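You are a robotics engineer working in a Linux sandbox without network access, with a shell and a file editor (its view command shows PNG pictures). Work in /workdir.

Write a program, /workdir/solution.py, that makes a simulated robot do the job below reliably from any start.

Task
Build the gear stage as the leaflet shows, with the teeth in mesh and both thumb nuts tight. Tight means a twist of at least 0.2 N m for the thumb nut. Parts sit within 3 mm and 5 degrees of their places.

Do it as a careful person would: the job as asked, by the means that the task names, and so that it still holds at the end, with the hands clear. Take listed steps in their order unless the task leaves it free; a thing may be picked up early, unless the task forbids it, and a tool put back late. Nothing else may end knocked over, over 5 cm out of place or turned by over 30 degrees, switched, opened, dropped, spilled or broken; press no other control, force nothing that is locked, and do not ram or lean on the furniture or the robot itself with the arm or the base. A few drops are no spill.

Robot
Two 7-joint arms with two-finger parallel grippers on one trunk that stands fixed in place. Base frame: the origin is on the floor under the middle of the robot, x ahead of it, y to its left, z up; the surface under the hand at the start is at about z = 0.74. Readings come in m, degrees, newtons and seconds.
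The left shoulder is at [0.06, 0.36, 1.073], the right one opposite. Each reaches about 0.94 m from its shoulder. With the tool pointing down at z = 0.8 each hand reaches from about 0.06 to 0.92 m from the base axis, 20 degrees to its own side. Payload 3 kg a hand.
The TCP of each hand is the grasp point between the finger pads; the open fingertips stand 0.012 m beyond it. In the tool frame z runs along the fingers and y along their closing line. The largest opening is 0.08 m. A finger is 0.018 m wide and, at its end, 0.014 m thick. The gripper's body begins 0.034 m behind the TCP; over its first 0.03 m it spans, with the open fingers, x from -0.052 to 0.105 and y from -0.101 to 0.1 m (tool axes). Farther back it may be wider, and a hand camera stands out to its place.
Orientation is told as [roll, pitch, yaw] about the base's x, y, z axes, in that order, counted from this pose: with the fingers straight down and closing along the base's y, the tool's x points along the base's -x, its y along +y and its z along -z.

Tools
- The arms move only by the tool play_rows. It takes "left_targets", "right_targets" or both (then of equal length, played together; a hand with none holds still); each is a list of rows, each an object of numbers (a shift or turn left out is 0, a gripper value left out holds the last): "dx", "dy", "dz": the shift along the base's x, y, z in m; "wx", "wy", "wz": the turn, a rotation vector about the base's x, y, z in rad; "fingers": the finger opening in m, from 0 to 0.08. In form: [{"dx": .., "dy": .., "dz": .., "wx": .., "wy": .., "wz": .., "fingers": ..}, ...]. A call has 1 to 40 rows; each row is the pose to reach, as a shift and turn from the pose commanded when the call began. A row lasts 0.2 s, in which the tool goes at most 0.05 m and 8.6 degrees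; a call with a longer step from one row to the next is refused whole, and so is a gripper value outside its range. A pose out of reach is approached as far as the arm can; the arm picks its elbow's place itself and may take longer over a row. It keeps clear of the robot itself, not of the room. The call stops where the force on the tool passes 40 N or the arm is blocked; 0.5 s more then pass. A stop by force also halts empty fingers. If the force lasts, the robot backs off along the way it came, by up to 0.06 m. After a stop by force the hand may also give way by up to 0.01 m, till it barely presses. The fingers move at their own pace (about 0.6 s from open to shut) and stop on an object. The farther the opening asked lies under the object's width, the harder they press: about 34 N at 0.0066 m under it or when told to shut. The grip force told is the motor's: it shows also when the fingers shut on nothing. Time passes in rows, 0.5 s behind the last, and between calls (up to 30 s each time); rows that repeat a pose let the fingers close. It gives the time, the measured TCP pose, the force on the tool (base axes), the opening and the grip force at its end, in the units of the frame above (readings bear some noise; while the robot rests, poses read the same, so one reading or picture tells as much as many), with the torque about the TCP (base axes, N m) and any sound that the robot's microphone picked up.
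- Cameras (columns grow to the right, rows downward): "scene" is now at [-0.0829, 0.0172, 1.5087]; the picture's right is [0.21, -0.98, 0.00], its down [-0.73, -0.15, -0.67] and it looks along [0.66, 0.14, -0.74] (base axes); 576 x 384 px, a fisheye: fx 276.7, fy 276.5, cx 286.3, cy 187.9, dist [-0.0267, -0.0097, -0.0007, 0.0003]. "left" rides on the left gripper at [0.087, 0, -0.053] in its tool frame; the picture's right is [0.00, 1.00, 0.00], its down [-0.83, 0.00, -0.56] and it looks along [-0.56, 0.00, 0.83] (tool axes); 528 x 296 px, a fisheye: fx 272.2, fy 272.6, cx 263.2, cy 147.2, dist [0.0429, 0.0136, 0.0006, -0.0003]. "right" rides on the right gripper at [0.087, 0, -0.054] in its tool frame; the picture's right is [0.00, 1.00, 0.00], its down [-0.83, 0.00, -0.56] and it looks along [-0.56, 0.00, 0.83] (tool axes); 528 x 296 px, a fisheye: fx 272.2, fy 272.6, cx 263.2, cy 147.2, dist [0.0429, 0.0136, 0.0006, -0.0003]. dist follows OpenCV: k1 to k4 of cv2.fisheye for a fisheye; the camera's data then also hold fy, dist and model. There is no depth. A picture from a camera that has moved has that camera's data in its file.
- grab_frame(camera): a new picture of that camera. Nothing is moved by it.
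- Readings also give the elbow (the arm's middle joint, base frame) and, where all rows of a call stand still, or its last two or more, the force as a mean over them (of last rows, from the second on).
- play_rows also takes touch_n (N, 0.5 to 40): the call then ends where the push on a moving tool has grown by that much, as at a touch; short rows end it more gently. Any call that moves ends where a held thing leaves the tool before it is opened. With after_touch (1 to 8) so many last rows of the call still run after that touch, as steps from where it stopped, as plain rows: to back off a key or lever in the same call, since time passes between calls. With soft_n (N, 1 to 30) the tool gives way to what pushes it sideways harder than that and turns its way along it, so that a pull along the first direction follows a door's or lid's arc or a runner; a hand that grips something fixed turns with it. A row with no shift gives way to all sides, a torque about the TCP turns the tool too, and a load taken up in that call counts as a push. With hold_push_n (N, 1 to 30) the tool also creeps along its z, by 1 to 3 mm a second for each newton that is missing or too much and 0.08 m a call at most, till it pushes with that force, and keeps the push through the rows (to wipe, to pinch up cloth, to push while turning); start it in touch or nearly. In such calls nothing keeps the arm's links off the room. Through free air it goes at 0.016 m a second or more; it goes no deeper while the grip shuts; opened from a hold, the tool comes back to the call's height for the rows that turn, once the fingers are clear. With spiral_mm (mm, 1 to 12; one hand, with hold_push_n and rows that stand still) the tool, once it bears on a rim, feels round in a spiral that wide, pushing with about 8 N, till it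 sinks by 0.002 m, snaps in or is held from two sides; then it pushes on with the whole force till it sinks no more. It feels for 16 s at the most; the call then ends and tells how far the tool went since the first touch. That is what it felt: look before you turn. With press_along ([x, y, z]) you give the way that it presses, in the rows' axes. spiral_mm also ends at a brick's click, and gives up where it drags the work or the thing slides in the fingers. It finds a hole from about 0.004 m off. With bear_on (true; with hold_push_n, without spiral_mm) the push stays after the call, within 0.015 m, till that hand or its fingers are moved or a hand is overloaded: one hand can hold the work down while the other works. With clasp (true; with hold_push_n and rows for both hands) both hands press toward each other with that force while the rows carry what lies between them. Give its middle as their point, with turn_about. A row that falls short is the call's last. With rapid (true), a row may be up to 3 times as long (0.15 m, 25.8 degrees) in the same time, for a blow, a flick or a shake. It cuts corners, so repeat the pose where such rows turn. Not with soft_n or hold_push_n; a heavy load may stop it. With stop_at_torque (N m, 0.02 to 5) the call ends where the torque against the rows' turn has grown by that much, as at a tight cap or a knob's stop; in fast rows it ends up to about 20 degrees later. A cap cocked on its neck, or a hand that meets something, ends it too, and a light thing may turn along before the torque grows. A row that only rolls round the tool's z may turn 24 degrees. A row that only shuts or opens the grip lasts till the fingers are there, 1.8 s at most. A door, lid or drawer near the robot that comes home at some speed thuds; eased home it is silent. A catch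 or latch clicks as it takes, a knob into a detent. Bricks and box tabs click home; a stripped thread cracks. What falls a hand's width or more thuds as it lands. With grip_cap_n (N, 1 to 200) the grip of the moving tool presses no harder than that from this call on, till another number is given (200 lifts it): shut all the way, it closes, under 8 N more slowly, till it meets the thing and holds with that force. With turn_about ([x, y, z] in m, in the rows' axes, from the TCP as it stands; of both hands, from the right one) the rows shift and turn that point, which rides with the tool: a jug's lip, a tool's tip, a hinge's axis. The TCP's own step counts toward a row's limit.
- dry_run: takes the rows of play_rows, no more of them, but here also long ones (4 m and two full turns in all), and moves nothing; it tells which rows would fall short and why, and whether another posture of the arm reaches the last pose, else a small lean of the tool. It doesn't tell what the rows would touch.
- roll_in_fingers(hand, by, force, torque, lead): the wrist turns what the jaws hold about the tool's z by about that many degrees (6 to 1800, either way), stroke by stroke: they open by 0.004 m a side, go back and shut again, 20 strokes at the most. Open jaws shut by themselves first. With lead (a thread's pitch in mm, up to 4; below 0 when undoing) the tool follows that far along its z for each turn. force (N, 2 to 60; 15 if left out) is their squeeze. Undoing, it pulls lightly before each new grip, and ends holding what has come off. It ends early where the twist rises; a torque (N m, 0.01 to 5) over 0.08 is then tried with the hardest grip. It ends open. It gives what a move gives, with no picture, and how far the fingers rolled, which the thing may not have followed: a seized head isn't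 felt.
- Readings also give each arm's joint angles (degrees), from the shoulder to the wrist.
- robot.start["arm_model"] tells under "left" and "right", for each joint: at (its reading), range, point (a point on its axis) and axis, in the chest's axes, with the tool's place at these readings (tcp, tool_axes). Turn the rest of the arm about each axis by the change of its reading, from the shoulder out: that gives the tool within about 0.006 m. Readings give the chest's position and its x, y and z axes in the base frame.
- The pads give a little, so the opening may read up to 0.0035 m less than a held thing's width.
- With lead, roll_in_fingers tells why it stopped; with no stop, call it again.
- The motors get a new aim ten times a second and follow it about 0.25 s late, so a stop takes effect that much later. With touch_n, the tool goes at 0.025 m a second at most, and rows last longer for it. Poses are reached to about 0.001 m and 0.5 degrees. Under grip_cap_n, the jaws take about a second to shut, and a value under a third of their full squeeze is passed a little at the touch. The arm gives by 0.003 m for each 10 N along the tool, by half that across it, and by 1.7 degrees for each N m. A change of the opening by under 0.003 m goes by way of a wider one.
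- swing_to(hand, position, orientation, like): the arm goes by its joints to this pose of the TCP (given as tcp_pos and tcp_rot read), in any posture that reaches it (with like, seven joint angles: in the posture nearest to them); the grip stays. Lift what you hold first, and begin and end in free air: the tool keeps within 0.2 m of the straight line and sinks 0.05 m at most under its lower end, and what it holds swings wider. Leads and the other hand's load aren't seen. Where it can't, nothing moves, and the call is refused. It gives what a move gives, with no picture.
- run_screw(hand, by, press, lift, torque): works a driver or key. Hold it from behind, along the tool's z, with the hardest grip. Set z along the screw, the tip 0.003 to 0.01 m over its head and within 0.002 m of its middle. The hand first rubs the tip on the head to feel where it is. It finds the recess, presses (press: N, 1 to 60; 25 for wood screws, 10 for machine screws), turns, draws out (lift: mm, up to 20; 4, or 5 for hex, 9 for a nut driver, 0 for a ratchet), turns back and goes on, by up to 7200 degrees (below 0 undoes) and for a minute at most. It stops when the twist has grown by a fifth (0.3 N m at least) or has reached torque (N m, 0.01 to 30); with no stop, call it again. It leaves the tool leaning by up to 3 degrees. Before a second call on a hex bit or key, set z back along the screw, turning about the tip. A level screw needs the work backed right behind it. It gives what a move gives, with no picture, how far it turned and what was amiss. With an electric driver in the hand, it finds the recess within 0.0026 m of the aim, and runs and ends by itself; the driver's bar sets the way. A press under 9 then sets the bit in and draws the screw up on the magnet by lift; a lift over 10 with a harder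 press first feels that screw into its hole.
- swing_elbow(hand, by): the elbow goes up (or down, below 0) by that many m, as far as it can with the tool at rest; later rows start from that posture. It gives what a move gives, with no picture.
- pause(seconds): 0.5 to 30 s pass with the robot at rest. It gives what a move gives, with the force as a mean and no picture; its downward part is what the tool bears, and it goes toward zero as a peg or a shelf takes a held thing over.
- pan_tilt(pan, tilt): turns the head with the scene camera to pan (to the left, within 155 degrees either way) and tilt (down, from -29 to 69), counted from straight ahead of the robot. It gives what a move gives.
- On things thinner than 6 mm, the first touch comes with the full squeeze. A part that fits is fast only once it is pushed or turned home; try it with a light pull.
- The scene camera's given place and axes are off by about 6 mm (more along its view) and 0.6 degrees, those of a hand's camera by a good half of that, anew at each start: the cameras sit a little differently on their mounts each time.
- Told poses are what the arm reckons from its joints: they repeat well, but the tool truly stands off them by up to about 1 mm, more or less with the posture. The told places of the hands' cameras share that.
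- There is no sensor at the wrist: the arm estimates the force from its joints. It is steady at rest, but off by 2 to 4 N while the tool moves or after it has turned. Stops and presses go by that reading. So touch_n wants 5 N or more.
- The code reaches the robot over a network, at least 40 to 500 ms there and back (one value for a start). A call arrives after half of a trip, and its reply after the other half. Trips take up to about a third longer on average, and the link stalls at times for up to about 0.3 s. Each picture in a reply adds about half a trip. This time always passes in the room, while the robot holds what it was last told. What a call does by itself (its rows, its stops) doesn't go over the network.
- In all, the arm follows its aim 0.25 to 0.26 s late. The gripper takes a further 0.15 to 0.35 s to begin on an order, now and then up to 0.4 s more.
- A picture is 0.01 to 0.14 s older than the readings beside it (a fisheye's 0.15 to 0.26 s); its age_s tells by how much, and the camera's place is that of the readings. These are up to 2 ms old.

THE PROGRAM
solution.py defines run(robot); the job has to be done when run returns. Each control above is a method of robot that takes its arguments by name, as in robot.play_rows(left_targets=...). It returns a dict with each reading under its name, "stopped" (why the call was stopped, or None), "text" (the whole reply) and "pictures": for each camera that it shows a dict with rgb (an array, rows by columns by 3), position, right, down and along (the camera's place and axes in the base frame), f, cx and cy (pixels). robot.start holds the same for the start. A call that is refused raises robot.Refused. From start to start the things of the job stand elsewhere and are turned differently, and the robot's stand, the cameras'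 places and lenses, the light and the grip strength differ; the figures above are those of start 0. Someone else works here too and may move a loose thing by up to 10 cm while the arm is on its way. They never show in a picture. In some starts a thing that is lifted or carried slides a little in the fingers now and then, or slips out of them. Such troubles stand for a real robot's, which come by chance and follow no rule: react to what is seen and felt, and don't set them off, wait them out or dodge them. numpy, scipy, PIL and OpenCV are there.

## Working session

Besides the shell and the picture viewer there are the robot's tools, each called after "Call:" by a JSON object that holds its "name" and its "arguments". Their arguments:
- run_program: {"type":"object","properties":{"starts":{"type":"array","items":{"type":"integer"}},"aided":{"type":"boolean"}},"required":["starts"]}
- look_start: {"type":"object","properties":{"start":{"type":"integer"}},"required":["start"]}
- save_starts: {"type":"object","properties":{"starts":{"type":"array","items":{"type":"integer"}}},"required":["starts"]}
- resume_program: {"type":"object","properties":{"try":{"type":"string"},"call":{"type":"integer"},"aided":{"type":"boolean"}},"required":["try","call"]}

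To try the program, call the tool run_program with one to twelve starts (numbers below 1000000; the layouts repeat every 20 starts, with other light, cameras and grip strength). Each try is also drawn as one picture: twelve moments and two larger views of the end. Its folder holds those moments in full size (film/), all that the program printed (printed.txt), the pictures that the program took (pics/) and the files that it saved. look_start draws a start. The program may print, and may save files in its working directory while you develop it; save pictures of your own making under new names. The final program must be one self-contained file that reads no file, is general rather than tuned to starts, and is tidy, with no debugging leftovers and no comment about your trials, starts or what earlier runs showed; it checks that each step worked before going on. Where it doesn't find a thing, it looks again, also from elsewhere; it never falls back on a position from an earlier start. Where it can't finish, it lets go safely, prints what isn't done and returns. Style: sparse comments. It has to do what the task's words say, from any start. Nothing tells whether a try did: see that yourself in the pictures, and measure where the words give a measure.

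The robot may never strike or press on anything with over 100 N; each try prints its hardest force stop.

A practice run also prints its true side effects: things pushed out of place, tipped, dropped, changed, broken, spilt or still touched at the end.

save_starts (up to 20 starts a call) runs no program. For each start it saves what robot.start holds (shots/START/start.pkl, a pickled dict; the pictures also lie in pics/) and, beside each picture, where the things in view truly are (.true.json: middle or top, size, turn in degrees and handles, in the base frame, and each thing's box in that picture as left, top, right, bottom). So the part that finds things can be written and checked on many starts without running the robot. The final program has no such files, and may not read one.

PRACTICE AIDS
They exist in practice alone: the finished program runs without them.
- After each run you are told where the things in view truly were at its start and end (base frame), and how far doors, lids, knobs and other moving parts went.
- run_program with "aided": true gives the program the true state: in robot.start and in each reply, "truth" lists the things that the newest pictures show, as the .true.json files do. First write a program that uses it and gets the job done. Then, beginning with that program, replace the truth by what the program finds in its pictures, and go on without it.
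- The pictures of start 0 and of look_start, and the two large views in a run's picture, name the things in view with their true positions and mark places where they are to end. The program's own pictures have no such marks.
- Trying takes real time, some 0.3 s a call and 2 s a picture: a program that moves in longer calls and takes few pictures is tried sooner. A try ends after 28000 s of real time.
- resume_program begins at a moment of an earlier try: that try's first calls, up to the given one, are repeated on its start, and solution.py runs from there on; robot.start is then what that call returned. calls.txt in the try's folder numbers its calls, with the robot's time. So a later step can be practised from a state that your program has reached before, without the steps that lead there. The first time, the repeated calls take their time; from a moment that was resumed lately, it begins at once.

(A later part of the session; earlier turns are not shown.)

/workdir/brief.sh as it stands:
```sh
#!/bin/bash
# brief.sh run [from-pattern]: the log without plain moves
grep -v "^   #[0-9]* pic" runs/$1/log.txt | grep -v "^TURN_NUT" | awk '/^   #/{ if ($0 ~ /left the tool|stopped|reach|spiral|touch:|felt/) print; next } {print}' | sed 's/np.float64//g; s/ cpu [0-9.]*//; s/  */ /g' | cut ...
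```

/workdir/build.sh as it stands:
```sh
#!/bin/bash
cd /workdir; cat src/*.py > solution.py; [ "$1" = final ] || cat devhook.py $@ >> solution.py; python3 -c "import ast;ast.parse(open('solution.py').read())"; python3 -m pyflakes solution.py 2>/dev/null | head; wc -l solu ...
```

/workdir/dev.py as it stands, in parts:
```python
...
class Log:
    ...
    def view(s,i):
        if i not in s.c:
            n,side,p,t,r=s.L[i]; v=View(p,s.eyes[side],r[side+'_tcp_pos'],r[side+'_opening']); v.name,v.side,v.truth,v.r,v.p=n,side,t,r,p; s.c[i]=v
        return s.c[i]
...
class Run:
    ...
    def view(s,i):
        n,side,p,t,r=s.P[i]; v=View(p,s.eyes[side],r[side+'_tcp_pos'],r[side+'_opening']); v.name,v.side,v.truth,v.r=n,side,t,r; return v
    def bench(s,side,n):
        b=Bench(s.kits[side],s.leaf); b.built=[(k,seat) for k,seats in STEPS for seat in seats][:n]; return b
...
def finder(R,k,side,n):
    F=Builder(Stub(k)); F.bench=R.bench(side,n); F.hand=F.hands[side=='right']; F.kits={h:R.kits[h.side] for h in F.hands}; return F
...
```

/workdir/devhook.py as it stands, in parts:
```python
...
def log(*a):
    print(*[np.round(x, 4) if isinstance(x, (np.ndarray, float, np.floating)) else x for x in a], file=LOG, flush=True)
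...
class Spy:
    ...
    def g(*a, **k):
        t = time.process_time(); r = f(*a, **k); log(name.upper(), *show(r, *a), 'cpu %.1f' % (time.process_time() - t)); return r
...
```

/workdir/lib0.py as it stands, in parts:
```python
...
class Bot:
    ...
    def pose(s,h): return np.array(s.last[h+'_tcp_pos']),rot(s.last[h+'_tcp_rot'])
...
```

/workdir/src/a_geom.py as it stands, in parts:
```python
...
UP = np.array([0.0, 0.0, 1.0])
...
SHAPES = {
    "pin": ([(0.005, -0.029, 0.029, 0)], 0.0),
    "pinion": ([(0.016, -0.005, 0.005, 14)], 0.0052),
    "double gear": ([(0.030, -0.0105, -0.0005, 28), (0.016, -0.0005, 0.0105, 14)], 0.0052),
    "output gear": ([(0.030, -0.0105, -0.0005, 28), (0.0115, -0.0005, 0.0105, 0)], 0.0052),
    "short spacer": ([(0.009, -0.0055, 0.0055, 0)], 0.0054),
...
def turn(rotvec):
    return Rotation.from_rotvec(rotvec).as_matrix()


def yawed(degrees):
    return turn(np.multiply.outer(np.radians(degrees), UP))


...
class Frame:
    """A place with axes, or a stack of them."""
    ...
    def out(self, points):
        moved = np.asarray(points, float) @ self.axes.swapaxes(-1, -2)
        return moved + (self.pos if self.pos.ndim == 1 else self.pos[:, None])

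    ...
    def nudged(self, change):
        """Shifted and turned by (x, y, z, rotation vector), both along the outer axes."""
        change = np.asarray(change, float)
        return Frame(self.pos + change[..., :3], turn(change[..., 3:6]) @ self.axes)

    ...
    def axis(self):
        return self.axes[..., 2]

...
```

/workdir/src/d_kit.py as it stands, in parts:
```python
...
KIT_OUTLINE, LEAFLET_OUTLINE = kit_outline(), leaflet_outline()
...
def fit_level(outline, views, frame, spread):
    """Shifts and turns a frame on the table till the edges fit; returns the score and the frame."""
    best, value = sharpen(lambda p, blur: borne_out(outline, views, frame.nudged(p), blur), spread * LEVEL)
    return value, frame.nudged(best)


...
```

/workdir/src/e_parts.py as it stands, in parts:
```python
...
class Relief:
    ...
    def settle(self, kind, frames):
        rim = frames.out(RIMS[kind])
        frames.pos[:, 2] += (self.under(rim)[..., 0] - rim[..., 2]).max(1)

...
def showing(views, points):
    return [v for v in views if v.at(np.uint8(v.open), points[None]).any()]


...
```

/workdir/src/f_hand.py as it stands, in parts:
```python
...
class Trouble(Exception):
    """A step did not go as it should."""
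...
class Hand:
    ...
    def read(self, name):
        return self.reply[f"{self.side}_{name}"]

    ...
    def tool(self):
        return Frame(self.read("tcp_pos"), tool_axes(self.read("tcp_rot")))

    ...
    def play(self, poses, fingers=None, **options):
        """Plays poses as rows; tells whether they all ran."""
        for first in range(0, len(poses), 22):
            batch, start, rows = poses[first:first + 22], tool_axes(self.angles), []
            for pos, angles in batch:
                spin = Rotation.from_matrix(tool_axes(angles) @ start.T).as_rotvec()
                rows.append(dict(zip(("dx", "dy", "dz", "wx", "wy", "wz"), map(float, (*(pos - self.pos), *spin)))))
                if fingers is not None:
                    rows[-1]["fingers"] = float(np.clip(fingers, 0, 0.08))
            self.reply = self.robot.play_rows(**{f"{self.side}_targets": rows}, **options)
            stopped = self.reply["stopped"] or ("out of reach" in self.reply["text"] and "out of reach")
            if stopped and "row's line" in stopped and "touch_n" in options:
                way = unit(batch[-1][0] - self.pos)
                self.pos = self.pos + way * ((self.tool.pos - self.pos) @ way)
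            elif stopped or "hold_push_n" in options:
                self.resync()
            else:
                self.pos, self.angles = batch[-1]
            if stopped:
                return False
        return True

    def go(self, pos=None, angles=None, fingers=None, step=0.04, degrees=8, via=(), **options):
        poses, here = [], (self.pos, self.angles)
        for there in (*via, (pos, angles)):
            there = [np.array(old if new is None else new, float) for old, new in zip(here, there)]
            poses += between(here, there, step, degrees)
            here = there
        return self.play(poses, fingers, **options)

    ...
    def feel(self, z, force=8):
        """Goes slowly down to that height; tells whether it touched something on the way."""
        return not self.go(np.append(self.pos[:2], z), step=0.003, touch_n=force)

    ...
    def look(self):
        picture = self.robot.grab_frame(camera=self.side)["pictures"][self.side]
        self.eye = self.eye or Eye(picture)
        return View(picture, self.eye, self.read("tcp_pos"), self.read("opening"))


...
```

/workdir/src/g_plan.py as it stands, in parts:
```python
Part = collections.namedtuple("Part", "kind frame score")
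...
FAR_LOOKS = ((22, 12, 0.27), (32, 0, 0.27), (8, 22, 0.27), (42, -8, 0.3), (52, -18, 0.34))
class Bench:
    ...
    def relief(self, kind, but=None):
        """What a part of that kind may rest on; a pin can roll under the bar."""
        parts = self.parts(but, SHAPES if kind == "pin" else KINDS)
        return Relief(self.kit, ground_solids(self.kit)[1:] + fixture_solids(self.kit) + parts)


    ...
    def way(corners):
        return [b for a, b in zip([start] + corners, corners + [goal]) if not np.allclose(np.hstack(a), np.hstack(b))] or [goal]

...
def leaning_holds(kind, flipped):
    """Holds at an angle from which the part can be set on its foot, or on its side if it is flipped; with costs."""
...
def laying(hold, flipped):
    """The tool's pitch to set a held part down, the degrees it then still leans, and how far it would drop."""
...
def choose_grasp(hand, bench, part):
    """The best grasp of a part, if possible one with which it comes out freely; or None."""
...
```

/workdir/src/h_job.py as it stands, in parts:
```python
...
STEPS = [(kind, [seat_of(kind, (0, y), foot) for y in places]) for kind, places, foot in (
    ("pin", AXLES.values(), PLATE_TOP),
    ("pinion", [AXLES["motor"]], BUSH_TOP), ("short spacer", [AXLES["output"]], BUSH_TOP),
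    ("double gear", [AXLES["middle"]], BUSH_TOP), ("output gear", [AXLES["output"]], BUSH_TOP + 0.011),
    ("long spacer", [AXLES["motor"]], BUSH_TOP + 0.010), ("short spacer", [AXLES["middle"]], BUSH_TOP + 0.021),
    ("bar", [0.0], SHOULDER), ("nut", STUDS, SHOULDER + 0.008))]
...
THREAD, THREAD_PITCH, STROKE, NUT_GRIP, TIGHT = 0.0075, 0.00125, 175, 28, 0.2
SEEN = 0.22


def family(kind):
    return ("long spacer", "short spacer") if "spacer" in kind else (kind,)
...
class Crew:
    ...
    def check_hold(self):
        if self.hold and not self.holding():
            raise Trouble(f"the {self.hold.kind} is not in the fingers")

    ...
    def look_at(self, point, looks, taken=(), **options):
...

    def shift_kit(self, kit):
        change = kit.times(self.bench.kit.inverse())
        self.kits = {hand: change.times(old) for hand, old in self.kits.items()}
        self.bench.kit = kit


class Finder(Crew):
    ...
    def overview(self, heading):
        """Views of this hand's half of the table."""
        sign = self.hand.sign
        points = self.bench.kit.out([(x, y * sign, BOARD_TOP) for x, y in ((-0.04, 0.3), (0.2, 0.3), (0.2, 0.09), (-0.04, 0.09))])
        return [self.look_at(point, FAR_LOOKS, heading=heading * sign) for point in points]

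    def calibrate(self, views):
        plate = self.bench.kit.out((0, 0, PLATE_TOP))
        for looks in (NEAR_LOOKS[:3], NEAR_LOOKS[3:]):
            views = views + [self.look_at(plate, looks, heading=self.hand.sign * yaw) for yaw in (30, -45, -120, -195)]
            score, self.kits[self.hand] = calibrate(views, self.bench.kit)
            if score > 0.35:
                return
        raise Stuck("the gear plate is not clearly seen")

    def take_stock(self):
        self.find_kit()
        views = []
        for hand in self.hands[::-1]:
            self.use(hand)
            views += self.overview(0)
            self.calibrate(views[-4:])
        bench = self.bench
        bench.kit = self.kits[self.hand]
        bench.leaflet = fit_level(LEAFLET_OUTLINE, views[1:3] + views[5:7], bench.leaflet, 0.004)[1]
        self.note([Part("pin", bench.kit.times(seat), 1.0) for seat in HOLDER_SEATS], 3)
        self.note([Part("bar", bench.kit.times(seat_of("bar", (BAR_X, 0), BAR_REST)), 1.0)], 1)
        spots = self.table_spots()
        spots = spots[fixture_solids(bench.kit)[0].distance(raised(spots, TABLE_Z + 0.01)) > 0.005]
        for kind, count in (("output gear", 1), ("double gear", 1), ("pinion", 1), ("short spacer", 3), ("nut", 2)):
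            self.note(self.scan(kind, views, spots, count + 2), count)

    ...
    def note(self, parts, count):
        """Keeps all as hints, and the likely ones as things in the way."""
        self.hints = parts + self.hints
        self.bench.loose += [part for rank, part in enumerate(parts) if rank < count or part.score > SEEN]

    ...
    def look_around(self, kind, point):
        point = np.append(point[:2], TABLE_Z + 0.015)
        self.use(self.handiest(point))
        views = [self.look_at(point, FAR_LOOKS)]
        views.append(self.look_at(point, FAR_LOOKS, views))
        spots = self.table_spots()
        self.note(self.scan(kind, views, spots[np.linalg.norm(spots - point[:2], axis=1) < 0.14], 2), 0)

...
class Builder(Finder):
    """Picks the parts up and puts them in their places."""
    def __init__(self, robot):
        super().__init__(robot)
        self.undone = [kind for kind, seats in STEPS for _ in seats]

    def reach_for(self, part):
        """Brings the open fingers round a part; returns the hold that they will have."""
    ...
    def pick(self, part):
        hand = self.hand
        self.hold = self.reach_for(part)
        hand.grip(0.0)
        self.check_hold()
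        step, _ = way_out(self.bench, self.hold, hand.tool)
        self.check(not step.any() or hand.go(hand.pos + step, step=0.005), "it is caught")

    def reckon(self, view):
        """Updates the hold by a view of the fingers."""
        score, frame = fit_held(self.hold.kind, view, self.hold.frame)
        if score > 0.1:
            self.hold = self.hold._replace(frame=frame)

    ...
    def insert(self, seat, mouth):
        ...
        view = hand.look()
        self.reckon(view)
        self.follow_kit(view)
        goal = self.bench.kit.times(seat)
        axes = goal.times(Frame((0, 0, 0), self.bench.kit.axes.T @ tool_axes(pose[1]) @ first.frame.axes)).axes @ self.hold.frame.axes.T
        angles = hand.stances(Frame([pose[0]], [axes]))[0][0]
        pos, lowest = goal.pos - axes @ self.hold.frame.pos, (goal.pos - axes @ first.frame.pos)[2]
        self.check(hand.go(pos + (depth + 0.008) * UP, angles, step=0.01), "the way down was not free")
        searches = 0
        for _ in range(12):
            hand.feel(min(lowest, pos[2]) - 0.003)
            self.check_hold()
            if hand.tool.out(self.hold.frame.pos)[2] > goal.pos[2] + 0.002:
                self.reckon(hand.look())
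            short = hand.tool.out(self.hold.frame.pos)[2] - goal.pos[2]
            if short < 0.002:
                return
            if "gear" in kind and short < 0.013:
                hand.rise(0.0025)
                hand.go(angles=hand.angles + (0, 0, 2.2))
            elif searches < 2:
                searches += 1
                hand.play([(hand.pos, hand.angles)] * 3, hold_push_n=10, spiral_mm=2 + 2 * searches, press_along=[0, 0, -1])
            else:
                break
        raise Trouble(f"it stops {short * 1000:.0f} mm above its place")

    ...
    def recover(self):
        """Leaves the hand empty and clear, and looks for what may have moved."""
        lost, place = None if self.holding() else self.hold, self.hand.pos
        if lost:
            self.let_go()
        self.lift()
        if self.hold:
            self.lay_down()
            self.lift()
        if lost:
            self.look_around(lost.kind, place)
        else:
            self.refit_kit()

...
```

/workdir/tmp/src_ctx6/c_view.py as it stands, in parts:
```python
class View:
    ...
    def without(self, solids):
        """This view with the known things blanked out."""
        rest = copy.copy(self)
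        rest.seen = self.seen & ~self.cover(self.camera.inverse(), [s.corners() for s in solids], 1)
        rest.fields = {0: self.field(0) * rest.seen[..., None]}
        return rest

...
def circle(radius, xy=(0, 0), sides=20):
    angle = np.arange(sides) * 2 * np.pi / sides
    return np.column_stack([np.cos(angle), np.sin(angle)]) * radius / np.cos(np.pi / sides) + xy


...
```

```bash
cd /workdir && python3 - <<'E'
def sub(p,a,b,n=1):
    s=open(p).read(); assert s.count(a)>=1,(p,a); open(p,'w').write(s.replace(a,b) if n==0 else s.replace(a,b,n))
h='src/h_job.py'
s=open(h).read()
a=s.index("        searches = 0\n"); b=s.index("        raise Trouble(f\"it stops {short")
s=s[:a]+'''        shifts, force = list(PECKS), 8
        for _ in range(len(PECKS) + 8):
            hand.feel(min(lowest, pos[2]) - 0.003, force)
            self.check_hold()
            if hand.tool.out(self.hold.frame.pos)[2] > goal.pos[2] + 0.002:
                self.reckon(hand.look())
            short = hand.tool.out(self.hold.frame.pos)[2] - goal.pos[2]
            if short < 0.002:
                return
            if "gear" in kind and short < 0.013:
                # Tooth stands on tooth.
                hand.go(angles=hand.angles + (0, 0, 2.2), pos=hand.pos + 0.0025 * UP, via=[(hand.pos + 0.0025 * UP, None)])
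                force = 8
            elif shifts:
                clear = hand.pos + max(depth + 0.002 - short, 0.002) * UP
                hand.go(np.append(pos[:2] + shifts.pop(0), clear[2]), via=[(clear, None)], step=0.01)
                force = 13
            else:
                break
'''+s[b:]
open(h,'w').write(s)
sub(h,"SEEN = 0.22\n","SEEN = 0.22\n# Sideways shifts with which a part that does not go in feels for its way.\nPECKS = np.vstack([(0, 0), circle(0.001, sides=6)[[0, 3, 1, 4, 2, 5]], circle(0.0022, sides=12)])\n")
sub('src/f_hand.py','elif stopped or "hold_push_n" in options:','elif stopped:')
# recover
sub(h,'''        if lost:
            self.look_around(lost.kind, place)
        else:
''','''        if lost and np.linalg.norm((place - self.picked.frame.pos)[:2]) < 0.03:
            self.note([self.picked], 1)
        elif lost:
            self.look_around(lost.kind, place)
        else:
''')
sub(h,'''        self.hold = self.reach_for(part)
''','''        self.hold, self.picked = self.reach_for(part), part
''')
sub(h,'''        self.undone = [kind for kind, seats in STEPS for _ in seats]''','''        self.undone, self.picked = [kind for kind, seats in STEPS for _ in seats], None''')
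# overview and calibration go on without a look that fails
sub(h,'''        return [self.look_at(point, FAR_LOOKS, heading=heading * sign) for point in points]
''','''        return self.look_at_all([(point, FAR_LOOKS, heading * sign) for point in points])
''')
sub(h,'''            views = views + [self.look_at(plate, looks, heading=self.hand.sign * yaw) for yaw in (30, -45, -120, -195)]
''','''            views = views + self.look_at_all([(plate, looks, self.hand.sign * yaw) for yaw in (30, -45, -120, -195)])
''')
sub(h,'''    def shift_kit(self, kit):''','''    def look_at_all(self, wishes):
        """The views that can be had of (point, looks, heading)."""
        views = []
        for point, looks, heading in wishes:
            try:
                views.append(self.look_at(point, looks, heading=heading))
            except Trouble as trouble:
                print(trouble)
        return views

    def shift_kit(self, kit):''')
sub(h,'''            views += self.overview(0)
            self.calibrate(views[-4:])
''','''            own = self.overview(0)
            self.calibrate(own)
            views += [view.without([]) for view in own]
''')
sub(h,"fit_level(LEAFLET_OUTLINE, views[1:3] + views[5:7], bench.leaflet, 0.004)","fit_level(LEAFLET_OUTLINE, showing(views, bench.leaflet.pos[None]) or views, bench.leaflet, 0.004)")
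E
cat > d_offset.py <<'E'

RNG = np.random.default_rng()
_insert = Builder.insert
def insert(s, seat, mouth):
    a, r = RNG.uniform(0, 6.283), RNG.uniform(0.0012, 0.0024); n, t = s.robot.n, s.robot.t
    off = np.array([np.cos(a), np.sin(a), 0]) * r; kind = s.hold.kind
    follow = Builder.follow_kit; Builder.follow_kit = lambda s, v: None
    try: _insert(s, seat.nudged([*off, 0, 0, 0]), mouth)
    finally:
        Builder.follow_kit = follow
        log('OFFSET', kind, off * 1e3, 'calls', s.robot.n - n, 't', s.robot.t - t, 'left', (s.hand.tool.out(s.hold.frame.pos) - s.bench.kit.out(seat.pos)) * 1e3)
Builder.insert = insert
E
./build.sh d_offset.py; python3 - <<'E'
from dev import *
for d in ('021_start61','021_start62','021_start76'):
    R=Run(d); vs=[R.view(i) for i in list(range(2,6))+list(range(10,14))]
    print([len(showing([v],R.leaf.pos[None])) for v in vs])
    for use in (vs[1:3]+vs[5:7],showing(vs,R.leaf.pos[None]),vs):
        s,f=fit_level(LEAFLET_OUTLINE,use,R.leaf,0.004); print(round(s,2),f.pos*1e3,f.yaw)
E
```

```text
1807 solution.py
[0, 1, 1, 0, 0, 1, 1, 0]
0.58 [642.55 -51.16 740.  ] 3.2457569473488865
0.58 [642.55 -51.16 740.  ] 3.2457569473488865
0.58 [642.59 -51.19 740.  ] 3.245698138700099
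[0, 1, 1, 0, 0, 1, 1, 0]
0.62 [817.52  69.22 740.  ] 10.750455796758873
0.62 [817.52  69.22 740.  ] 10.750455796758873
0.61 [817.57  69.21 740.  ] 10.746757649185387
[0, 1, 1, 0, 0, 1, 1, 0]
0.65 [779.33  69.21 740.  ] 11.174989326244559
0.65 [779.33  69.21 740.  ] 11.174989326244559
0.63 [779.29  69.25 740.  ] 11.173847352332121
```

```bash
cd /workdir && sed -i 's/showing(views, bench.leaflet.pos\[None\]) or views, bench.leaflet/views, bench.leaflet/' src/h_job.py && ./build.sh d_offset.py
```

```text
1807 solution.py
```

Call:
{"name": "run_program", "arguments": {"starts": [61,69,63,67,70,72], "aided": true}}

```text
start 61: the program ran to its end; ended at 840 s after 429 calls; force stops 0; side effects: none; picture: runs/024_start61/film.png
truly, at the start (base frame, m): axle pin middle [0.54, 0.09, 0.778], turned -90.0 degrees; axle pin middle [0.54, 0.14, 0.778], turned -90.0 degrees; axle pin middle [0.54, 0.19, 0.778], turned -90.0 degrees; brass pinion middle [0.581, -0.124, 0.754], turned 164.0 degrees; double gear middle [0.528, 0.335, 0.75], turned 57.0 degrees; output gear middle [0.311, -0.374, 0.759], turned 25.0 degrees; short spacer middle [0.644, -0.318, 0.745], turned -13.0 degrees; short spacer middle [0.543, 0.055, 0.754], turned 39.0 degrees; long spacer middle [0.446, 0.083, 0.76], turned -54.0 degrees; bridge bar middle [0.535, -0.08, 0.765], turned -90.0 degrees; thumb nut middle [0.54, -0.221, 0.757], turned -173.0 degrees; thumb nut middle [0.281, -0.128, 0.748], turned -47.0 degrees; gear stage leaflet middle [0.739, -0.045, 0.873], turned -87.0 degrees; gear kit board middle [0.455, -0.08, 0.754], turned -90.0 degrees; gear plate middle [0.405, -0.08, 0.79], turned -90.0 degrees
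truly, at the end (base frame, m): axle pin middle [0.405, -0.038, 0.792], turned -90.0 degrees; axle pin middle [0.405, -0.08, 0.792], turned -118.0 degrees; axle pin middle [0.405, -0.122, 0.792], turned -90.0 degrees; brass pinion middle [0.405, -0.038, 0.782], turned 58.0 degrees; double gear middle [0.405, -0.08, 0.787], turned 69.0 degrees; output gear middle [0.405, -0.122, 0.798], turned 48.0 degrees; bridge bar middle [0.404, -0.079, 0.814], turned -90.0 degrees; thumb nut middle [0.54, -0.221, 0.757], turned -173.0 degrees; thumb nut middle [0.35, 0.078, 0.762], turned 105.0 degrees
double gear: the double gear is not in the fingers
output gear: the way was not free (out of reach)
long spacer: the long spacer is not in the fingers
nut: the nut is not in the fingers
nut: the way was not free (out of reach)
nut: the left hand cannot grip it where it lies
nut: the right hand cannot grip it where it lies
nut: the right hand cannot grip it where it lies
nut: the left hand cannot grip it where it lies
nut: the right hand cannot grip it where it lies
nut: the left hand cannot grip it where it lies
nut: the right hand cannot grip it where it lies
Stopped: the nut would not go in its place. Not in place: nut, nut.
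t 840 calls 429 pics 122 cpu 80 mem 605

start 69: the program ran to its end; ended at 786 s after 459 calls; force stops 0; side effects: none; picture: runs/024_start69/film.png
truly, at the start (base frame, m): axle pin middle [0.54, 0.19, 0.778], turned -90.0 degrees; axle pin middle [0.54, 0.24, 0.778], turned -90.0 degrees; axle pin middle [0.54, 0.29, 0.778], turned -90.0 degrees; brass pinion middle [0.29, 0.152, 0.745], turned -64.0 degrees; double gear middle [0.685, 0.266, 0.75], turned 10.0 degrees; output gear middle [0.361, -0.229, 0.759], turned 69.0 degrees; short spacer middle [0.569, -0.257, 0.754], turned -14.0 degrees; short spacer middle [0.494, -0.297, 0.754], turned -117.0 degrees; long spacer middle [0.275, -0.124, 0.751], turned -93.0 degrees; bridge bar middle [0.535, 0.02, 0.765], turned -90.0 degrees; thumb nut middle [0.333, -0.042, 0.757], turned 151.0 degrees; thumb nut middle [0.494, -0.345, 0.748], turned -167.0 degrees; gear stage leaflet middle [0.775, -0.021, 0.873], turned -99.0 degrees; gear kit board middle [0.455, 0.02, 0.754], turned -90.0 degrees; gear plate middle [0.405, 0.02, 0.79], turned -90.0 degrees
truly, at the end (base frame, m): axle pin middle [0.405, 0.062, 0.792], turned -91.0 degrees; axle pin middle [0.404, 0.019, 0.792], turned -43.0 degrees; axle pin middle [0.403, -0.023, 0.792], turned -94.0 degrees; brass pinion middle [0.405, 0.062, 0.782], turned 74.0 degrees; double gear middle [0.404, 0.019, 0.787], turned -33.0 degrees; output gear middle [0.404, -0.023, 0.798], turned 61.0 degrees; short spacer middle [0.404, 0.019, 0.803], turned -113.0 degrees; long spacer middle [0.405, 0.062, 0.798], turned -63.0 degrees; bridge bar middle [0.405, 0.019, 0.814], turned -91.0 degrees; thumb nut middle [0.403, -0.069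, 0.826], turned -157.0 degrees; thumb nut middle [0.405, 0.107, 0.826], turned 172.0 degrees
pinion: the pinion is not in the fingers
double gear: the double gear is not in the fingers
output gear: the output gear is not in the fingers
The gear stage is built.
t 786 calls 459 pics 94 cpu 65 mem 576

start 63: the program ran to its end; ended at 770 s after 438 calls; force stops 1, the hardest at 40 N; side effects: none; picture: runs/024_start63/film.png
truly, at the start (base frame, m): axle pin middle [0.59, 0.04, 0.778], turned -90.0 degrees; axle pin middle [0.59, 0.09, 0.778], turned -90.0 degrees; axle pin middle [0.59, 0.14, 0.778], turned -90.0 degrees; brass pinion middle [0.538, -0.07, 0.754], turned 70.0 degrees; double gear middle [0.555, 0.214, 0.755], turned 137.0 degrees; output gear middle [0.575, -0.314, 0.759], turned 100.0 degrees; short spacer middle [0.635, -0.319, 0.754], turned -40.0 degrees; short spacer middle [0.397, -0.405, 0.754], turned 159.0 degrees; long spacer middle [0.366, -0.088, 0.76], turned -170.0 degrees; bridge bar middle [0.585, -0.13, 0.765], turned -90.0 degrees; thumb nut middle [0.332, -0.22, 0.748], turned 153.0 degrees; thumb nut middle [0.655, -0.119, 0.75], turned 172.0 degrees; gear stage leaflet middle [0.799, -0.175, 0.873], turned -87.0 degrees; gear plate middle [0.455, -0.13, 0.79], turned -90.0 degrees; gear kit board middle [0.505, -0.13, 0.754], turned -90.0 degrees
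truly, at the end (base frame, m): axle pin middle [0.455, -0.088, 0.792], turned -92.0 degrees; axle pin middle [0.454, -0.13, 0.792], turned -121.0 degrees; axle pin middle [0.453, -0.173, 0.792], turned -103.0 degrees; brass pinion middle [0.455, -0.088, 0.782], turned 100.0 degrees; double gear middle [0.454, -0.13, 0.787], turned 134.0 degrees; output gear middle [0.453, -0.173, 0.798], turned 131.0 degrees; short spacer middle [0.454, -0.13, 0.803], turned -40.0 degrees; long spacer middle [0.455, -0.088, 0.798], turned -140.0 degrees; bridge bar middle [0.454, -0.13, 0.814], turned -91.0 degrees; thumb nut middle [0.452, -0.219, 0.826], turned 128.0 degrees; thumb nut middle [0.456, -0.043, 0.826], turned 166.0 degrees
The gear stage is built.
t 770 calls 438 pics 85 cpu 56 mem 605

start 67: the program ran to its end; ended at 897 s after 438 calls; force stops 0; side effects: none; picture: runs/024_start67/film.png
truly, at the start (base frame, m): axle pin middle [0.59, 0.19, 0.778], turned -90.0 degrees; axle pin middle [0.59, 0.24, 0.778], turned -90.0 degrees; axle pin middle [0.59, 0.29, 0.778], turned -90.0 degrees; brass pinion middle [0.632, 0.146, 0.754], turned -170.0 degrees; double gear middle [0.445, 0.228, 0.759], turned -56.0 degrees; output gear middle [0.404, -0.245, 0.759], turned -144.0 degrees; short spacer middle [0.523, -0.051, 0.754], turned -176.0 degrees; short spacer middle [0.545, 0.18, 0.754], turned 55.0 degrees; long spacer middle [0.566, 0.352, 0.751], turned 140.0 degrees; bridge bar middle [0.585, 0.02, 0.765], turned -90.0 degrees; thumb nut middle [0.59, -0.308, 0.752], turned 66.0 degrees; thumb nut middle [0.328, -0.12, 0.748], turned -114.0 degrees; gear stage leaflet middle [0.798, -0.051, 0.873], turned -85.0 degrees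; gear plate middle [0.455, 0.02, 0.79], turned -90.0 degrees; gear kit board middle [0.505, 0.02, 0.754], turned -90.0 degrees
truly, at the end (base frame, m): axle pin middle [0.455, 0.064, 0.792], turned -89.0 degrees; axle pin middle [0.455, 0.021, 0.792], turned -128.0 degrees; axle pin middle [0.455, -0.021, 0.792], turned -94.0 degrees; brass pinion middle [0.455, 0.064, 0.782], turned 88.0 degrees; double gear middle [0.455, 0.021, 0.787], turned -64.0 degrees; output gear middle [0.456, -0.021, 0.798], turned -114.0 degrees; short spacer middle [0.455, 0.021, 0.803], turned 55.0 degrees; long spacer middle [0.455, 0.063, 0.798], turned 96.0 degrees; bridge bar middle [0.455, 0.021, 0.814], turned -90.0 degrees; thumb nut middle [0.455, 0.109, 0.826], turned 98.0 degrees; thumb nut middle [0.455, -0.067, 0.826], turned -134.0 degrees
nut: the nut is not in the fingers
The gear stage is built.
t 897 calls 438 pics 84 cpu 59 mem 618

start 70: the program ran to its end; ended at 716 s after 403 calls; force stops 0; side effects: none; picture: runs/024_start70/film.png
truly, at the start (base frame, m): axle pin middle [0.54, 0.09, 0.778], turned -90.0 degrees; axle pin middle [0.54, 0.14, 0.778], turned -90.0 degrees; axle pin middle [0.54, 0.19, 0.778], turned -90.0 degrees; brass pinion middle [0.488, -0.244, 0.754], turned -44.0 degrees; double gear middle [0.307, 0.118, 0.758], turned -104.0 degrees; output gear middle [0.464, -0.367, 0.759], turned -172.0 degrees; short spacer middle [0.318, -0.075, 0.754], turned 116.0 degrees; short spacer middle [0.336, -0.38, 0.754], turned -132.0 degrees; long spacer middle [0.579, -0.073, 0.76], turned -77.0 degrees; bridge bar middle [0.535, -0.08, 0.765], turned -90.0 degrees; thumb nut middle [0.58, -0.288, 0.757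], turned 167.0 degrees; thumb nut middle [0.57, -0.383, 0.757], turned -136.0 degrees; gear kit board middle [0.455, -0.08, 0.754], turned -90.0 degrees; gear plate middle [0.405, -0.08, 0.79], turned -90.0 degrees; gear stage leaflet middle [0.759, -0.078, 0.873], turned -89.0 degrees
truly, at the end (base frame, m): axle pin middle [0.404, -0.037, 0.792], turned -90.0 degrees; axle pin middle [0.403, -0.079, 0.792], turned -120.0 degrees; axle pin middle [0.402, -0.122, 0.792], turned -88.0 degrees; brass pinion middle [0.404, -0.037, 0.782], turned 2.0 degrees; double gear middle [0.403, -0.08, 0.787], turned -163.0 degrees; output gear middle [0.403, -0.122, 0.798], turned 114.0 degrees; short spacer middle [0.403, -0.08, 0.803], turned 130.0 degrees; short spacer middle [0.403, -0.122, 0.782], turned -142.0 degrees; long spacer middle [0.404, -0.037, 0.798], turned -21.0 degrees; bridge bar middle [0.403, -0.08, 0.814], turned -91.0 degrees; thumb nut middle [0.405, 0.009, 0.826], turned -167.0 degrees; thumb nut middle [0.402, -0.167, 0.826], turned -170.0 degrees
The gear stage is built.
t 716 calls 403 pics 76 cpu 52 mem 614

start 72: the program ran to its end; ended at 941 s after 569 calls; force stops 1, the hardest at 40 N; side effects: none; picture: runs/024_start72/film.png
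truly, at the start (base frame, m): axle pin middle [0.54, 0.19, 0.778], turned -90.0 degrees; axle pin middle [0.54, 0.24, 0.778], turned -90.0 degrees; axle pin middle [0.54, 0.29, 0.778], turned -90.0 degrees; brass pinion middle [0.325, -0.041, 0.754], turned -9.0 degrees; double gear middle [0.375, 0.227, 0.759], turned 148.0 degrees; output gear middle [0.527, -0.298, 0.759], turned -17.0 degrees; short spacer middle [0.406, -0.354, 0.745], turned 38.0 degrees; short spacer middle [0.275, -0.221, 0.745], turned 168.0 degrees; long spacer middle [0.505, 0.209, 0.76], turned 15.0 degrees; bridge bar middle [0.535, 0.02, 0.765], turned -90.0 degrees; thumb nut middle [0.304, -0.118, 0.75], turned 53.0 degrees; thumb nut middle [0.532, -0.173, 0.757], turned -156.0 degrees; gear kit board middle [0.455, 0.02, 0.754], turned -90.0 degrees; gear plate middle [0.405, 0.02, 0.79], turned -90.0 degrees; gear stage leaflet middle [0.772, -0.032, 0.873], turned -84.0 degrees
truly, at the end (base frame, m): axle pin middle [0.405, 0.063, 0.792], turned -90.0 degrees; axle pin middle [0.404, 0.02, 0.792], turned -45.0 degrees; axle pin middle [0.404, -0.022, 0.792], turned -80.0 degrees; brass pinion middle [0.405, 0.063, 0.782], turned -65.0 degrees; double gear middle [0.405, 0.02, 0.787], turned 140.0 degrees; output gear middle [0.404, -0.022, 0.798], turned 129.0 degrees; long spacer middle [0.405, 0.063, 0.798], turned 44.0 degrees; bridge bar middle [0.404, 0.02, 0.814], turned -91.0 degrees; thumb nut middle [0.403, -0.067, 0.826], turned 54.0 degrees; thumb nut middle [0.405, 0.108, 0.826], turned -178.0 degrees
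double gear: the double gear is not in the fingers
The gear stage is built.
t 941 calls 569 pics 102 cpu 61 mem 597
```

```bash
cd /workdir; grep -h OFFSET runs/024_*/log.txt | sed 's/np.float64//g; s/  */ /g' | sort | awk '{print}' | cut -c8-100 | python3 -c "
import sys,re,collections
D=collections.defaultdict(list)
for l in sys.stdin:
    k=l.split(' [')[0]; v=[float(x) for x in re.findall(r'-?\d+\.?\d*',l)]
    D[k].append('%.1f:%d'%((v[0]**2+v[1]**2)**.5,v[3]))
for k in D: print(k,*D[k])
"; ./brief.sh 024_start61 170 | awk '/ATTEMPT nut/{c++} c>=1' | head -60
```

```text
bar 2.0:5 1.4:20 2.2:17 1.4:5 1.5:8 2.0:5
double gear 1.4:2 1.8:5 1.6:11 2.3:11 2.3:5 1.6:2 1.6:5 1.5:5
long spacer 1.7:5 1.6:5 1.7:5 2.0:5 1.3:5 2.3:5
nut 1.9:5 1.2:5 2.3:5 1.2:5 1.5:5 1.4:26 1.8:5 2.1:2 2.2:11 1.8:8 1.4:14
output gear 1.5:5 1.4:1 1.4:5 2.3:5 2.4:2 1.6:5 1.9:80 2.3:8
pin 1.4:14 1.3:8 2.2:23 1.8:24 2.2:14 1.7:8 1.3:8 2.1:8 2.1:5 1.7:5 1.8:5 2.3:5 2.3:5 2.2:8 2.3:11 1.5:8 2.2:5 1.6:5
pinion 1.7:2 1.6:5 1.3:5 1.5:5 2.3:5 1.4:5 1.2:5
short spacer 1.2:5 2.4:8 1.9:5 2.0:5 1.8:5 1.3:5 1.7:5 2.1:5 2.3:5 1.9:5 2.3:5 2.4:8
ATTEMPT nut t 494.0
SCAN nut 
 nut 0.41 [ 0.2805 -0.1276 0.748 ] lean 0 err [-0.5 0.4 0. ] tilt 0
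FIT_STANDING nut 1 0.4797 [ 0.0595 0.1088 -1.8805] err [-0.4 0.6 -1.9] tilt 0
CHOOSE_GRASP left nut 0.0531 True [0. 0. 0.0075] 0.0396 [ 0.2805 -0.1276 0.7555] [ 0. -0. -45.]
 #294 t521 l [0.3623, -0.1563, 0.8466] [0.4, -0.1, -5.0] 0.0 [0.4, 0.8, -1.1] q3 130.0 stopped in row 7 (left hand): the held thing left the tool; the commanded pose is n
OFFSET nut [-1.8564 -1.0751 0. ] calls 2 t 3.4 left [-42.2861 12.5297 5.6002]
TROUBLE nut the nut is not in the fingers
FIT_STANDING nut 2 -0.1747 [ 0.5952 -1.0685 -1.0744] err [135.6 -0.1 76.9] tilt 180
SCAN nut 
 nut 0.49 [ 0.2722 -0.168 0.748 ] lean 180 err [1.2 1. 0. ] tilt 180 
 nut 0.14 [ 0.4372 -0.1816 0.7759] lean 90 err [-102.8 39.4 18.9] tilt 0
ATTEMPT nut t 540.5
SCAN nut 
 nut 0.41 [ 0.2707 -0.169 0.748 ] lean 180 err [-0.3 -0. 0. ] tilt 180
FIT_STANDING nut 1 0.4843 [ 0.1528 -0.3484 -1.3273] err [-0.2 -0.4 -1.3] tilt 180
CHOOSE_GRASP left nut 1.2754 False [-0.004 0. 0.0085] 0.0396 [ 0.2666 -0.1679 0.7563] [ -0. 52.5 -195. ]
 #310 t561 l [0.2694, -0.1657, 0.8699] [-0.3, 22.2, -134.7] 0.0399 [-3.0, -2.2, -0.7] q3 58.6 left hand out of reach, approached as far as the arm can: row 10 (row 10: th
TROUBLE nut the way was not free (out of reach)
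REFIT_KIT [ 0.4051 -0.0796 0.74 ] -0.0236
ATTEMPT nut t 586.2
SCAN nut 
 nut 0.43 [ 0.27 -0.1694 0.748 ] lean 180 err [-1. -0.4 0. ] tilt 180
FIT_STANDING nut 1 0.4707 [ 0.0203 0.2419 -0.9001] err [-1. -0.2 -0.9] tilt 180
CHOOSE_GRASP left nut 1.2877 False [0.0028 0. 0.0078] 0.0396 [ 0.2696 -0.1679 0.7562] [ 0. -30. -75.]
 #335 t626 l {'touch_n': 6} [0.3464, 0.0777, 0.767] [0.2, 43.7, -164.8] 0.0251 [0.6, 0.9, 0.9] q3 44.1 stopped in row 7 (left hand): the force on the tool changed by as m
AGAIN nut
ATTEMPT nut t 629.3
SCAN nut 
 nut 0.31 [0.3487 0.0774 0.7619] lean 90 err [-1.3 -0.6 -0.1] tilt 90
FIT_STANDING nut 1 0.2346 [ 0.2589 0.2528 -2.3276] err [-1.1 -0.3 -2.4] tilt 90
CHOOSE_GRASP left nut None
TROUBLE nut the left hand cannot grip it where it lies
REFIT_KIT [ 0.4051 -0.0796 0.74 ] 0.0575
ATTEMPT nut t 656.7
SCAN nut 
 nut 0.33 [0.3502 0.0785 0.7619] lean 90 err [ 0.2 0.5 -0.1] tilt 90
FIT_STANDING nut 1 0.3589 [-0.1515 -0.6497 -0.3723] err [ 0.1 -0.2 -0.4] tilt 90
CHOOSE_GRASP right nut None
TROUBLE nut the right hand cannot grip it where it lies
REFIT_KIT [ 0.4048 -0.0796 0.74 ] 0.0796
ATTEMPT nut t 685.1
SCAN nut 
 nut 0.34 [0.3502 0.0773 0.7619] lean 90 err [ 0.2 -0.7 -0.1] tilt 90
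FIT_STANDING nut 1 0.3092 [ 0.3023 -0.6896 0.6279] err [ 0.5 -1.4 0.6] tilt 90
CHOOSE_GRASP right nut None
TROUBLE nut the right hand cannot grip it where it lies
REFIT_KIT [ 0.405 -0.0791 0.74 ] -0.1691
ATTEMPT nut t 700.8
SCAN nut 
 nut 0.34 [0.3496 0.0773 0.7619] lean 90 err [-0.4 -0.7 -0.1] tilt 90
FIT_STANDING nut 1 0.3652 [-0.2846 -0.0221 -1.4136] err [-0.6 -0.7 -1.5] tilt 90
CHOOSE_GRASP left nut None
TROUBLE nut the left hand cannot grip it where it lies
REFIT_KIT [ 0.4048 -0.0796 0.74 ] -0.0186
ATTEMPT nut t 738.2
SCAN nut 
 nut 0.32 [0.3502 0.078 0.7619] lean 90 err [ 0.2 0. -0.1] tilt 90
FIT_STANDING nut 1 0.2392 [ 0.4016 -0.1414 0.1997] err [ 0.6 -0.1 0.1] tilt 90
CHOOSE_GRASP right nut None
```

```bash
cd /workdir && cat > evalflip.py <<'E'
from dev import *
R=Run('024_start61'); F=finder(R,1,'left',10); b=F.bench
for kind in ('nut','pinion','double gear','output gear','short spacer','long spacer'):
    print(kind,[len(leaning_holds(kind,f)[0]) for f in (False,True)],[sorted({round(float(np.degrees(np.arctan2(h.frame.axis[0],-h.frame.axis[2])))) for h in leaning_holds(kind,f)[0]}) for f in (False,True)])
    for lean in (90,180):
        if lean==180 and len(SHAPES[kind][0])==1: continue
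        out=[]
        for yaw in range(0,360,45):
            f=Frame([(0.42,0.3,0.8)],[yawed(yaw)@turn((0,np.radians(lean),0))]); b.kit=Frame((0.5,0.2,0.74)); b.leaflet=Frame((0.8,0,0.74)); b.built=[]
            f.pos[0,:2]=(0.47,0.44); b.relief(kind).settle(kind,f)
            t=time.time(); g=choose_grasp(F.hand,b,Part(kind,f[0],1))
            out.append('%.1f:%d,%d(left %d)'%(g.cost,*g.pose[1][1:],laying(g.hold,lean>115)[1]) if g else 'None')
        print('  ',lean,*out)
E
python3 evalflip.py
```

```text
nut [456, 1081] [[-45, -38, -30, -22, -15, -7, 0, 7, 15, 22, 30, 38, 45, 53, 60], [-135, -128, -120, -112, -105, -98, -90, -82, -75, -68, -60, -53, -45, -38, -30, 45, 53, 60, 68, 75, 82, 90, 98, 105, 112, 120, 128, 135, 142, 150]]
   90 0.8:52,0(left 11) 0.8:52,45(left 11) 0.7:-37,-90(left 8) 0.7:-37,-45(left 8) 1.5:-29,0(left 15) 1.1:-29,44(left 15) 0.9:-30,89(left 15) 0.9:45,-45(left 18)
   180 1.2:-37,-45(left 8) 1.2:-37,-45(left 8) 1.2:-37,-45(left 8) 1.2:-37,-45(left 8) 1.2:-37,-45(left 8) 1.2:-37,-45(left 8) 1.2:-37,-45(left 8) 1.2:-37,-45(left 8)
pinion [199, 1216] [[-45, -38, -30, -22, -15, -7, 0, 7, 15, 22, 30, 38, 45, 53, 60], [-135, -128, -120, -112, -105, -98, -90, -82, -75, -68, -60, -53, -45, -38, -30, 45, 53, 60, 68, 75, 82, 90, 98, 105, 112, 120, 128, 135, 142, 150]]
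   90 0.9:45,0(left 18) 0.9:44,44(left 18) 0.9:-37,-90(left 8) 0.9:45,-44(left 18) 0.9:45,0(left 18) 0.9:45,44(left 18) 0.9:-37,-90(left 8) 0.9:45,-45(left 18)
double gear [252, 1228] [[-45, -38, -30, -22, -15, -7, 0, 7, 15, 22, 30, 38, 45, 53, 60], [-135, -128, -120, -112, -105, -98, -90, -82, -75, -68, -60, -53, -45, -38, -30, 45, 53, 60, 68, 75, 82, 90, 98, 105, 112, 120, 128, 135, 142, 150]]
   90 0.7:52,0(left 11) 0.8:52,45(left 11) 0.8:-37,-90(left 8) 0.8:-37,-45(left 8) 1.2:-28,8(left 15) 1.0:-28,36(left 15) 0.9:-30,89(left 15) 0.8:52,-45(left 11)
   180 0.6:-37,-45(left 8) 0.6:-37,-45(left 8) 0.6:-37,-45(left 8) 0.6:-37,-45(left 8) 0.6:-37,-45(left 8) 0.6:-37,-45(left 8) 0.6:-37,-45(left 8) 0.6:-37,-45(left 8)
output gear [252, 1228] [[-45, -38, -30, -22, -15, -7, 0, 7, 15, 22, 30, 38, 45, 53, 60], [-135, -128, -120, -112, -105, -98, -90, -82, -75, -68, -60, -53, -45, -38, -30, 45, 53, 60, 68, 75, 82, 90, 98, 105, 112, 120, 128, 135, 142, 150]]
   90 0.7:52,0(left 11) 0.8:52,45(left 11) 0.8:-37,-90(left 8) 0.8:-37,-45(left 8) 1.2:-28,8(left 15) 1.0:-28,36(left 15) 0.9:-30,89(left 15) 0.8:52,-45(left 11)
   180 0.6:-37,-45(left 8) 0.6:-37,-45(left 8) 0.6:-37,-45(left 8) 0.6:-37,-45(left 8) 0.6:-37,-45(left 8) 0.6:-37,-45(left 8) 0.6:-37,-45(left 8) 0.6:-37,-45(left 8)
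short spacer [194, 700] [[-45, -38, -30, -22, -15, -7, 0, 7, 15, 22, 30, 38, 45, 53, 60], [-135, -128, -120, -112, -105, -98, -90, -82, -75, -68, -60, -53, -45, -38, -30, 45, 53, 60, 68, 75, 82, 90, 98, 105, 112, 120, 128, 135, 142, 150]]
   90 1.3:52,0(left 11) 1.3:52,45(left 11) 1.3:-37,-90(left 8) 1.3:-37,-45(left 8) 1.3:52,0(left 11) 1.3:52,44(left 11) 1.3:-37,-90(left 8) 1.3:-37,-45(left 8)
long spacer [471, 680] [[-45, -38, -30, -22, -15, -7, 0, 7, 15, 22, 30, 38, 45, 53, 60], [-135, -128, -120, -112, -105, -98, -90, -82, -75, -68, -60, -53, -45, -38, -30, 45, 53, 60, 68, 75, 82, 90, 98, 105, 112, 120, 128, 135, 142, 150]]
   90 1.2:52,0(left 11) 1.2:52,45(left 11) 1.1:-37,-90(left 8) 1.1:-37,-45(left 8) 1.2:52,0(left 11) 1.2:52,44(left 11) 1.1:-37,-90(left 8) 1.1:-37,-45(left 8)
```

```bash
cd /workdir && grep -l "OFFSET output gear.*calls 80" runs/024_*/log.txt; awk '/ATTEMPT output gear/{c++} c>=1' runs/024_start72/log.txt | sed 's/np.float64//g; s/  */ /g' | grep -v " pic \|FIT_HELD" | grep "touch_n\|OFFSET\|DONE" | head -34 | cut -c1-110; grep -h "force on the tool passed" runs/024_*/log.txt | cut -c1-200
```

```text
runs/024_start72/log.txt
 #161 t299 r {'touch_n': 8} [0.5262, -0.2962, 0.7727] [0.2, -0.1, 15.3] 0.0368 [-0.8, 1.4, -0.1] q3 -9.4 
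 #167 t310 r {'touch_n': 8} [0.4025, -0.019, 0.843] [0.1, -0.1, 119.8] 0.0225 [-0.5, 0.0, -1.6] q3 5.3 stopped
 #170 t314 r {'touch_n': 13} [0.4028, -0.0194, 0.8315] [0.0, -0.1, 119.8] 0.0225 [-1.1, -0.8, 2.6] q3 5.3 stop
 #173 t318 r {'touch_n': 13} [0.4036, -0.0197, 0.8304] [0.1, -0.1, 119.8] 0.0225 [0.2, -2.4, 0.1] q3 5.5 stopp
 #176 t322 r {'touch_n': 13} [0.4018, -0.0186, 0.8427] [-0.4, 0.0, 119.9] 0.0225 [-2.0, -0.4, -1.1] q3 5.9 sto
 #179 t326 r {'touch_n': 13} [0.4039, -0.02, 0.8219] [0.3, 0.2, 119.8] 0.0226 [1.6, -3.4, 3.1] q3 5.6 stopped 
 #182 t329 r {'touch_n': 8} [0.4037, -0.0197, 0.8218] [0.1, 0.1, 122.2] 0.0225 [-0.4, -4.8, 1.2] q3 6.2 stoppe
 #185 t332 r {'touch_n': 8} [0.4036, -0.0196, 0.8217] [0.1, 0.3, 124.4] 0.0225 [1.3, -3.5, 1.4] q3 6.5 stopped
 #188 t335 r {'touch_n': 8} [0.4034, -0.0195, 0.8219] [-0.2, 0.0, 126.4] 0.0225 [0.8, -1.9, 1.5] q3 7.2 stoppe
 #191 t338 r {'touch_n': 8} [0.4038, -0.0194, 0.8219] [0.1, 0.0, 129.0] 0.0225 [0.1, -2.0, 0.9] q3 7.8 stopped
 #194 t341 r {'touch_n': 8} [0.4034, -0.0189, 0.8221] [0.2, 0.2, 131.1] 0.0225 [0.2, -1.9, 2.0] q3 8.1 stopped
 #197 t344 r {'touch_n': 8} [0.4034, -0.0194, 0.8217] [0.1, 0.2, 133.2] 0.0225 [0.0, -1.8, -0.1] q3 8.6 stoppe
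 #200 t347 r {'touch_n': 8} [0.4035, -0.0194, 0.821] [0.0, 0.0, 135.3] 0.0225 [0.5, -2.8, 1.8] q3 9.2 stopped 
 #203 t350 r {'touch_n': 8} [0.4036, -0.0196, 0.8207] [0.1, 0.1, 137.6] 0.0225 [0.4, -2.6, 2.1] q3 9.6 stopped
 #206 t352 r {'touch_n': 8} [0.4037, -0.0194, 0.8207] [0.2, 0.2, 139.8] 0.0225 [-1.7, -3.0, 0.7] q3 10.0 stopp
 #209 t355 r {'touch_n': 8} [0.4035, -0.0194, 0.821] [0.2, 0.2, 142.0] 0.0225 [-0.7, -3.2, 2.2] q3 10.5 stoppe
 #212 t358 r {'touch_n': 8} [0.4033, -0.0196, 0.8208] [0.2, 0.3, 144.2] 0.0225 [1.2, -3.2, 2.2] q3 11.0 stoppe
 #215 t361 r {'touch_n': 8} [0.4037, -0.0195, 0.8207] [0.2, 0.2, 146.4] 0.0225 [-0.1, -4.2, 1.7] q3 11.5 stopp
 #218 t364 r {'touch_n': 8} [0.4031, -0.0194, 0.8207] [0.4, 0.2, 148.5] 0.0225 [-0.3, -4.0, 2.0] q3 12.0 stopp
 #221 t367 r {'touch_n': 8} [0.403, -0.0196, 0.8205] [0.3, 0.0, 150.7] 0.0225 [-0.9, -3.1, 0.7] q3 12.7 stoppe
 #224 t370 r {'touch_n': 8} [0.4035, -0.0196, 0.8203] [0.3, -0.1, 152.8] 0.0225 [-0.5, -3.6, 1.1] q3 13.3 stop
 #227 t373 r {'touch_n': 8} [0.4033, -0.0196, 0.8204] [0.4, 0.0, 155.6] 0.0225 [1.4, -5.3, 1.2] q3 13.8 stoppe
 #230 t376 r {'touch_n': 8} [0.4033, -0.0196, 0.8204] [0.4, 0.0, 157.3] 0.0225 [0.9, -4.3, 0.7] q3 14.2 stoppe
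 #233 t379 r {'touch_n': 8} [0.4035, -0.0194, 0.8204] [0.5, 0.0, 159.6] 0.0225 [0.1, -5.0, 2.4] q3 14.7 stoppe
 #236 t382 r {'touch_n': 8} [0.4033, -0.0195, 0.8203] [0.4, 0.0, 161.5] 0.0225 [-0.4, -3.8, 2.4] q3 15.2 stopp
 #239 t385 r {'touch_n': 8} [0.4034, -0.0199, 0.8129] [0.5, 0.0, 163.9] 0.0225 [1.6, -3.1, 0.0] q3 15.1 stoppe
 #242 t389 r {'touch_n': 8} [0.4034, -0.02, 0.8103] [0.5, -0.1, 166.0] 0.0225 [0.7, -3.5, 1.8] q3 15.4 stopped
OFFSET output gear [-1.6693 0.8014 0. ] calls 80 t 88.3 left [1.1146 1.2746 0.7065]
DONE output gear
 #253 t413 l {'touch_n': 8} [0.5048, 0.2085, 0.7666] [0.2, -0.2, -165.0] 0.0319 [0.1, -0.1, -0.4] q3 34.0 
 #259 t424 l {'touch_n': 8} [0.4031, 0.0624, 0.8034] [0.1, 0.1, -134.9] 0.0175 [1.6, 1.0, 3.9] q3 38.7 
OFFSET long spacer [-2.0043 -0.0952 0. ] calls 5 t 9.5 left [-1.6146 0.4615 -1.2699]
DONE long spacer
 #269 t442 l {'touch_n': 8} [0.2746, -0.2199, 0.7535] [0.2, -0.1, -45.0] 0.0323 [-0.3, 0.1, -1.0] q3 20.6 
   #419 t742 r  [0.4549, -0.0423, 0.8338] [0.2, -0.3, 57.9] 0.0248 [-1.2, 0.4, -0.1] q3 18.6 stopped in row 7 (right hand): the force on the tool passed its limit at 40 N (the readings are from after 
   #392 t646 l  [0.4037, -0.068, 0.8338] [0.0, 0.0, -160.2] 0.0251 [-0.4, 1.1, -0.4] q3 37.5 stopped in row 8 (left hand): the force on the tool passed its limit at 40 N (the readings are from after t
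```

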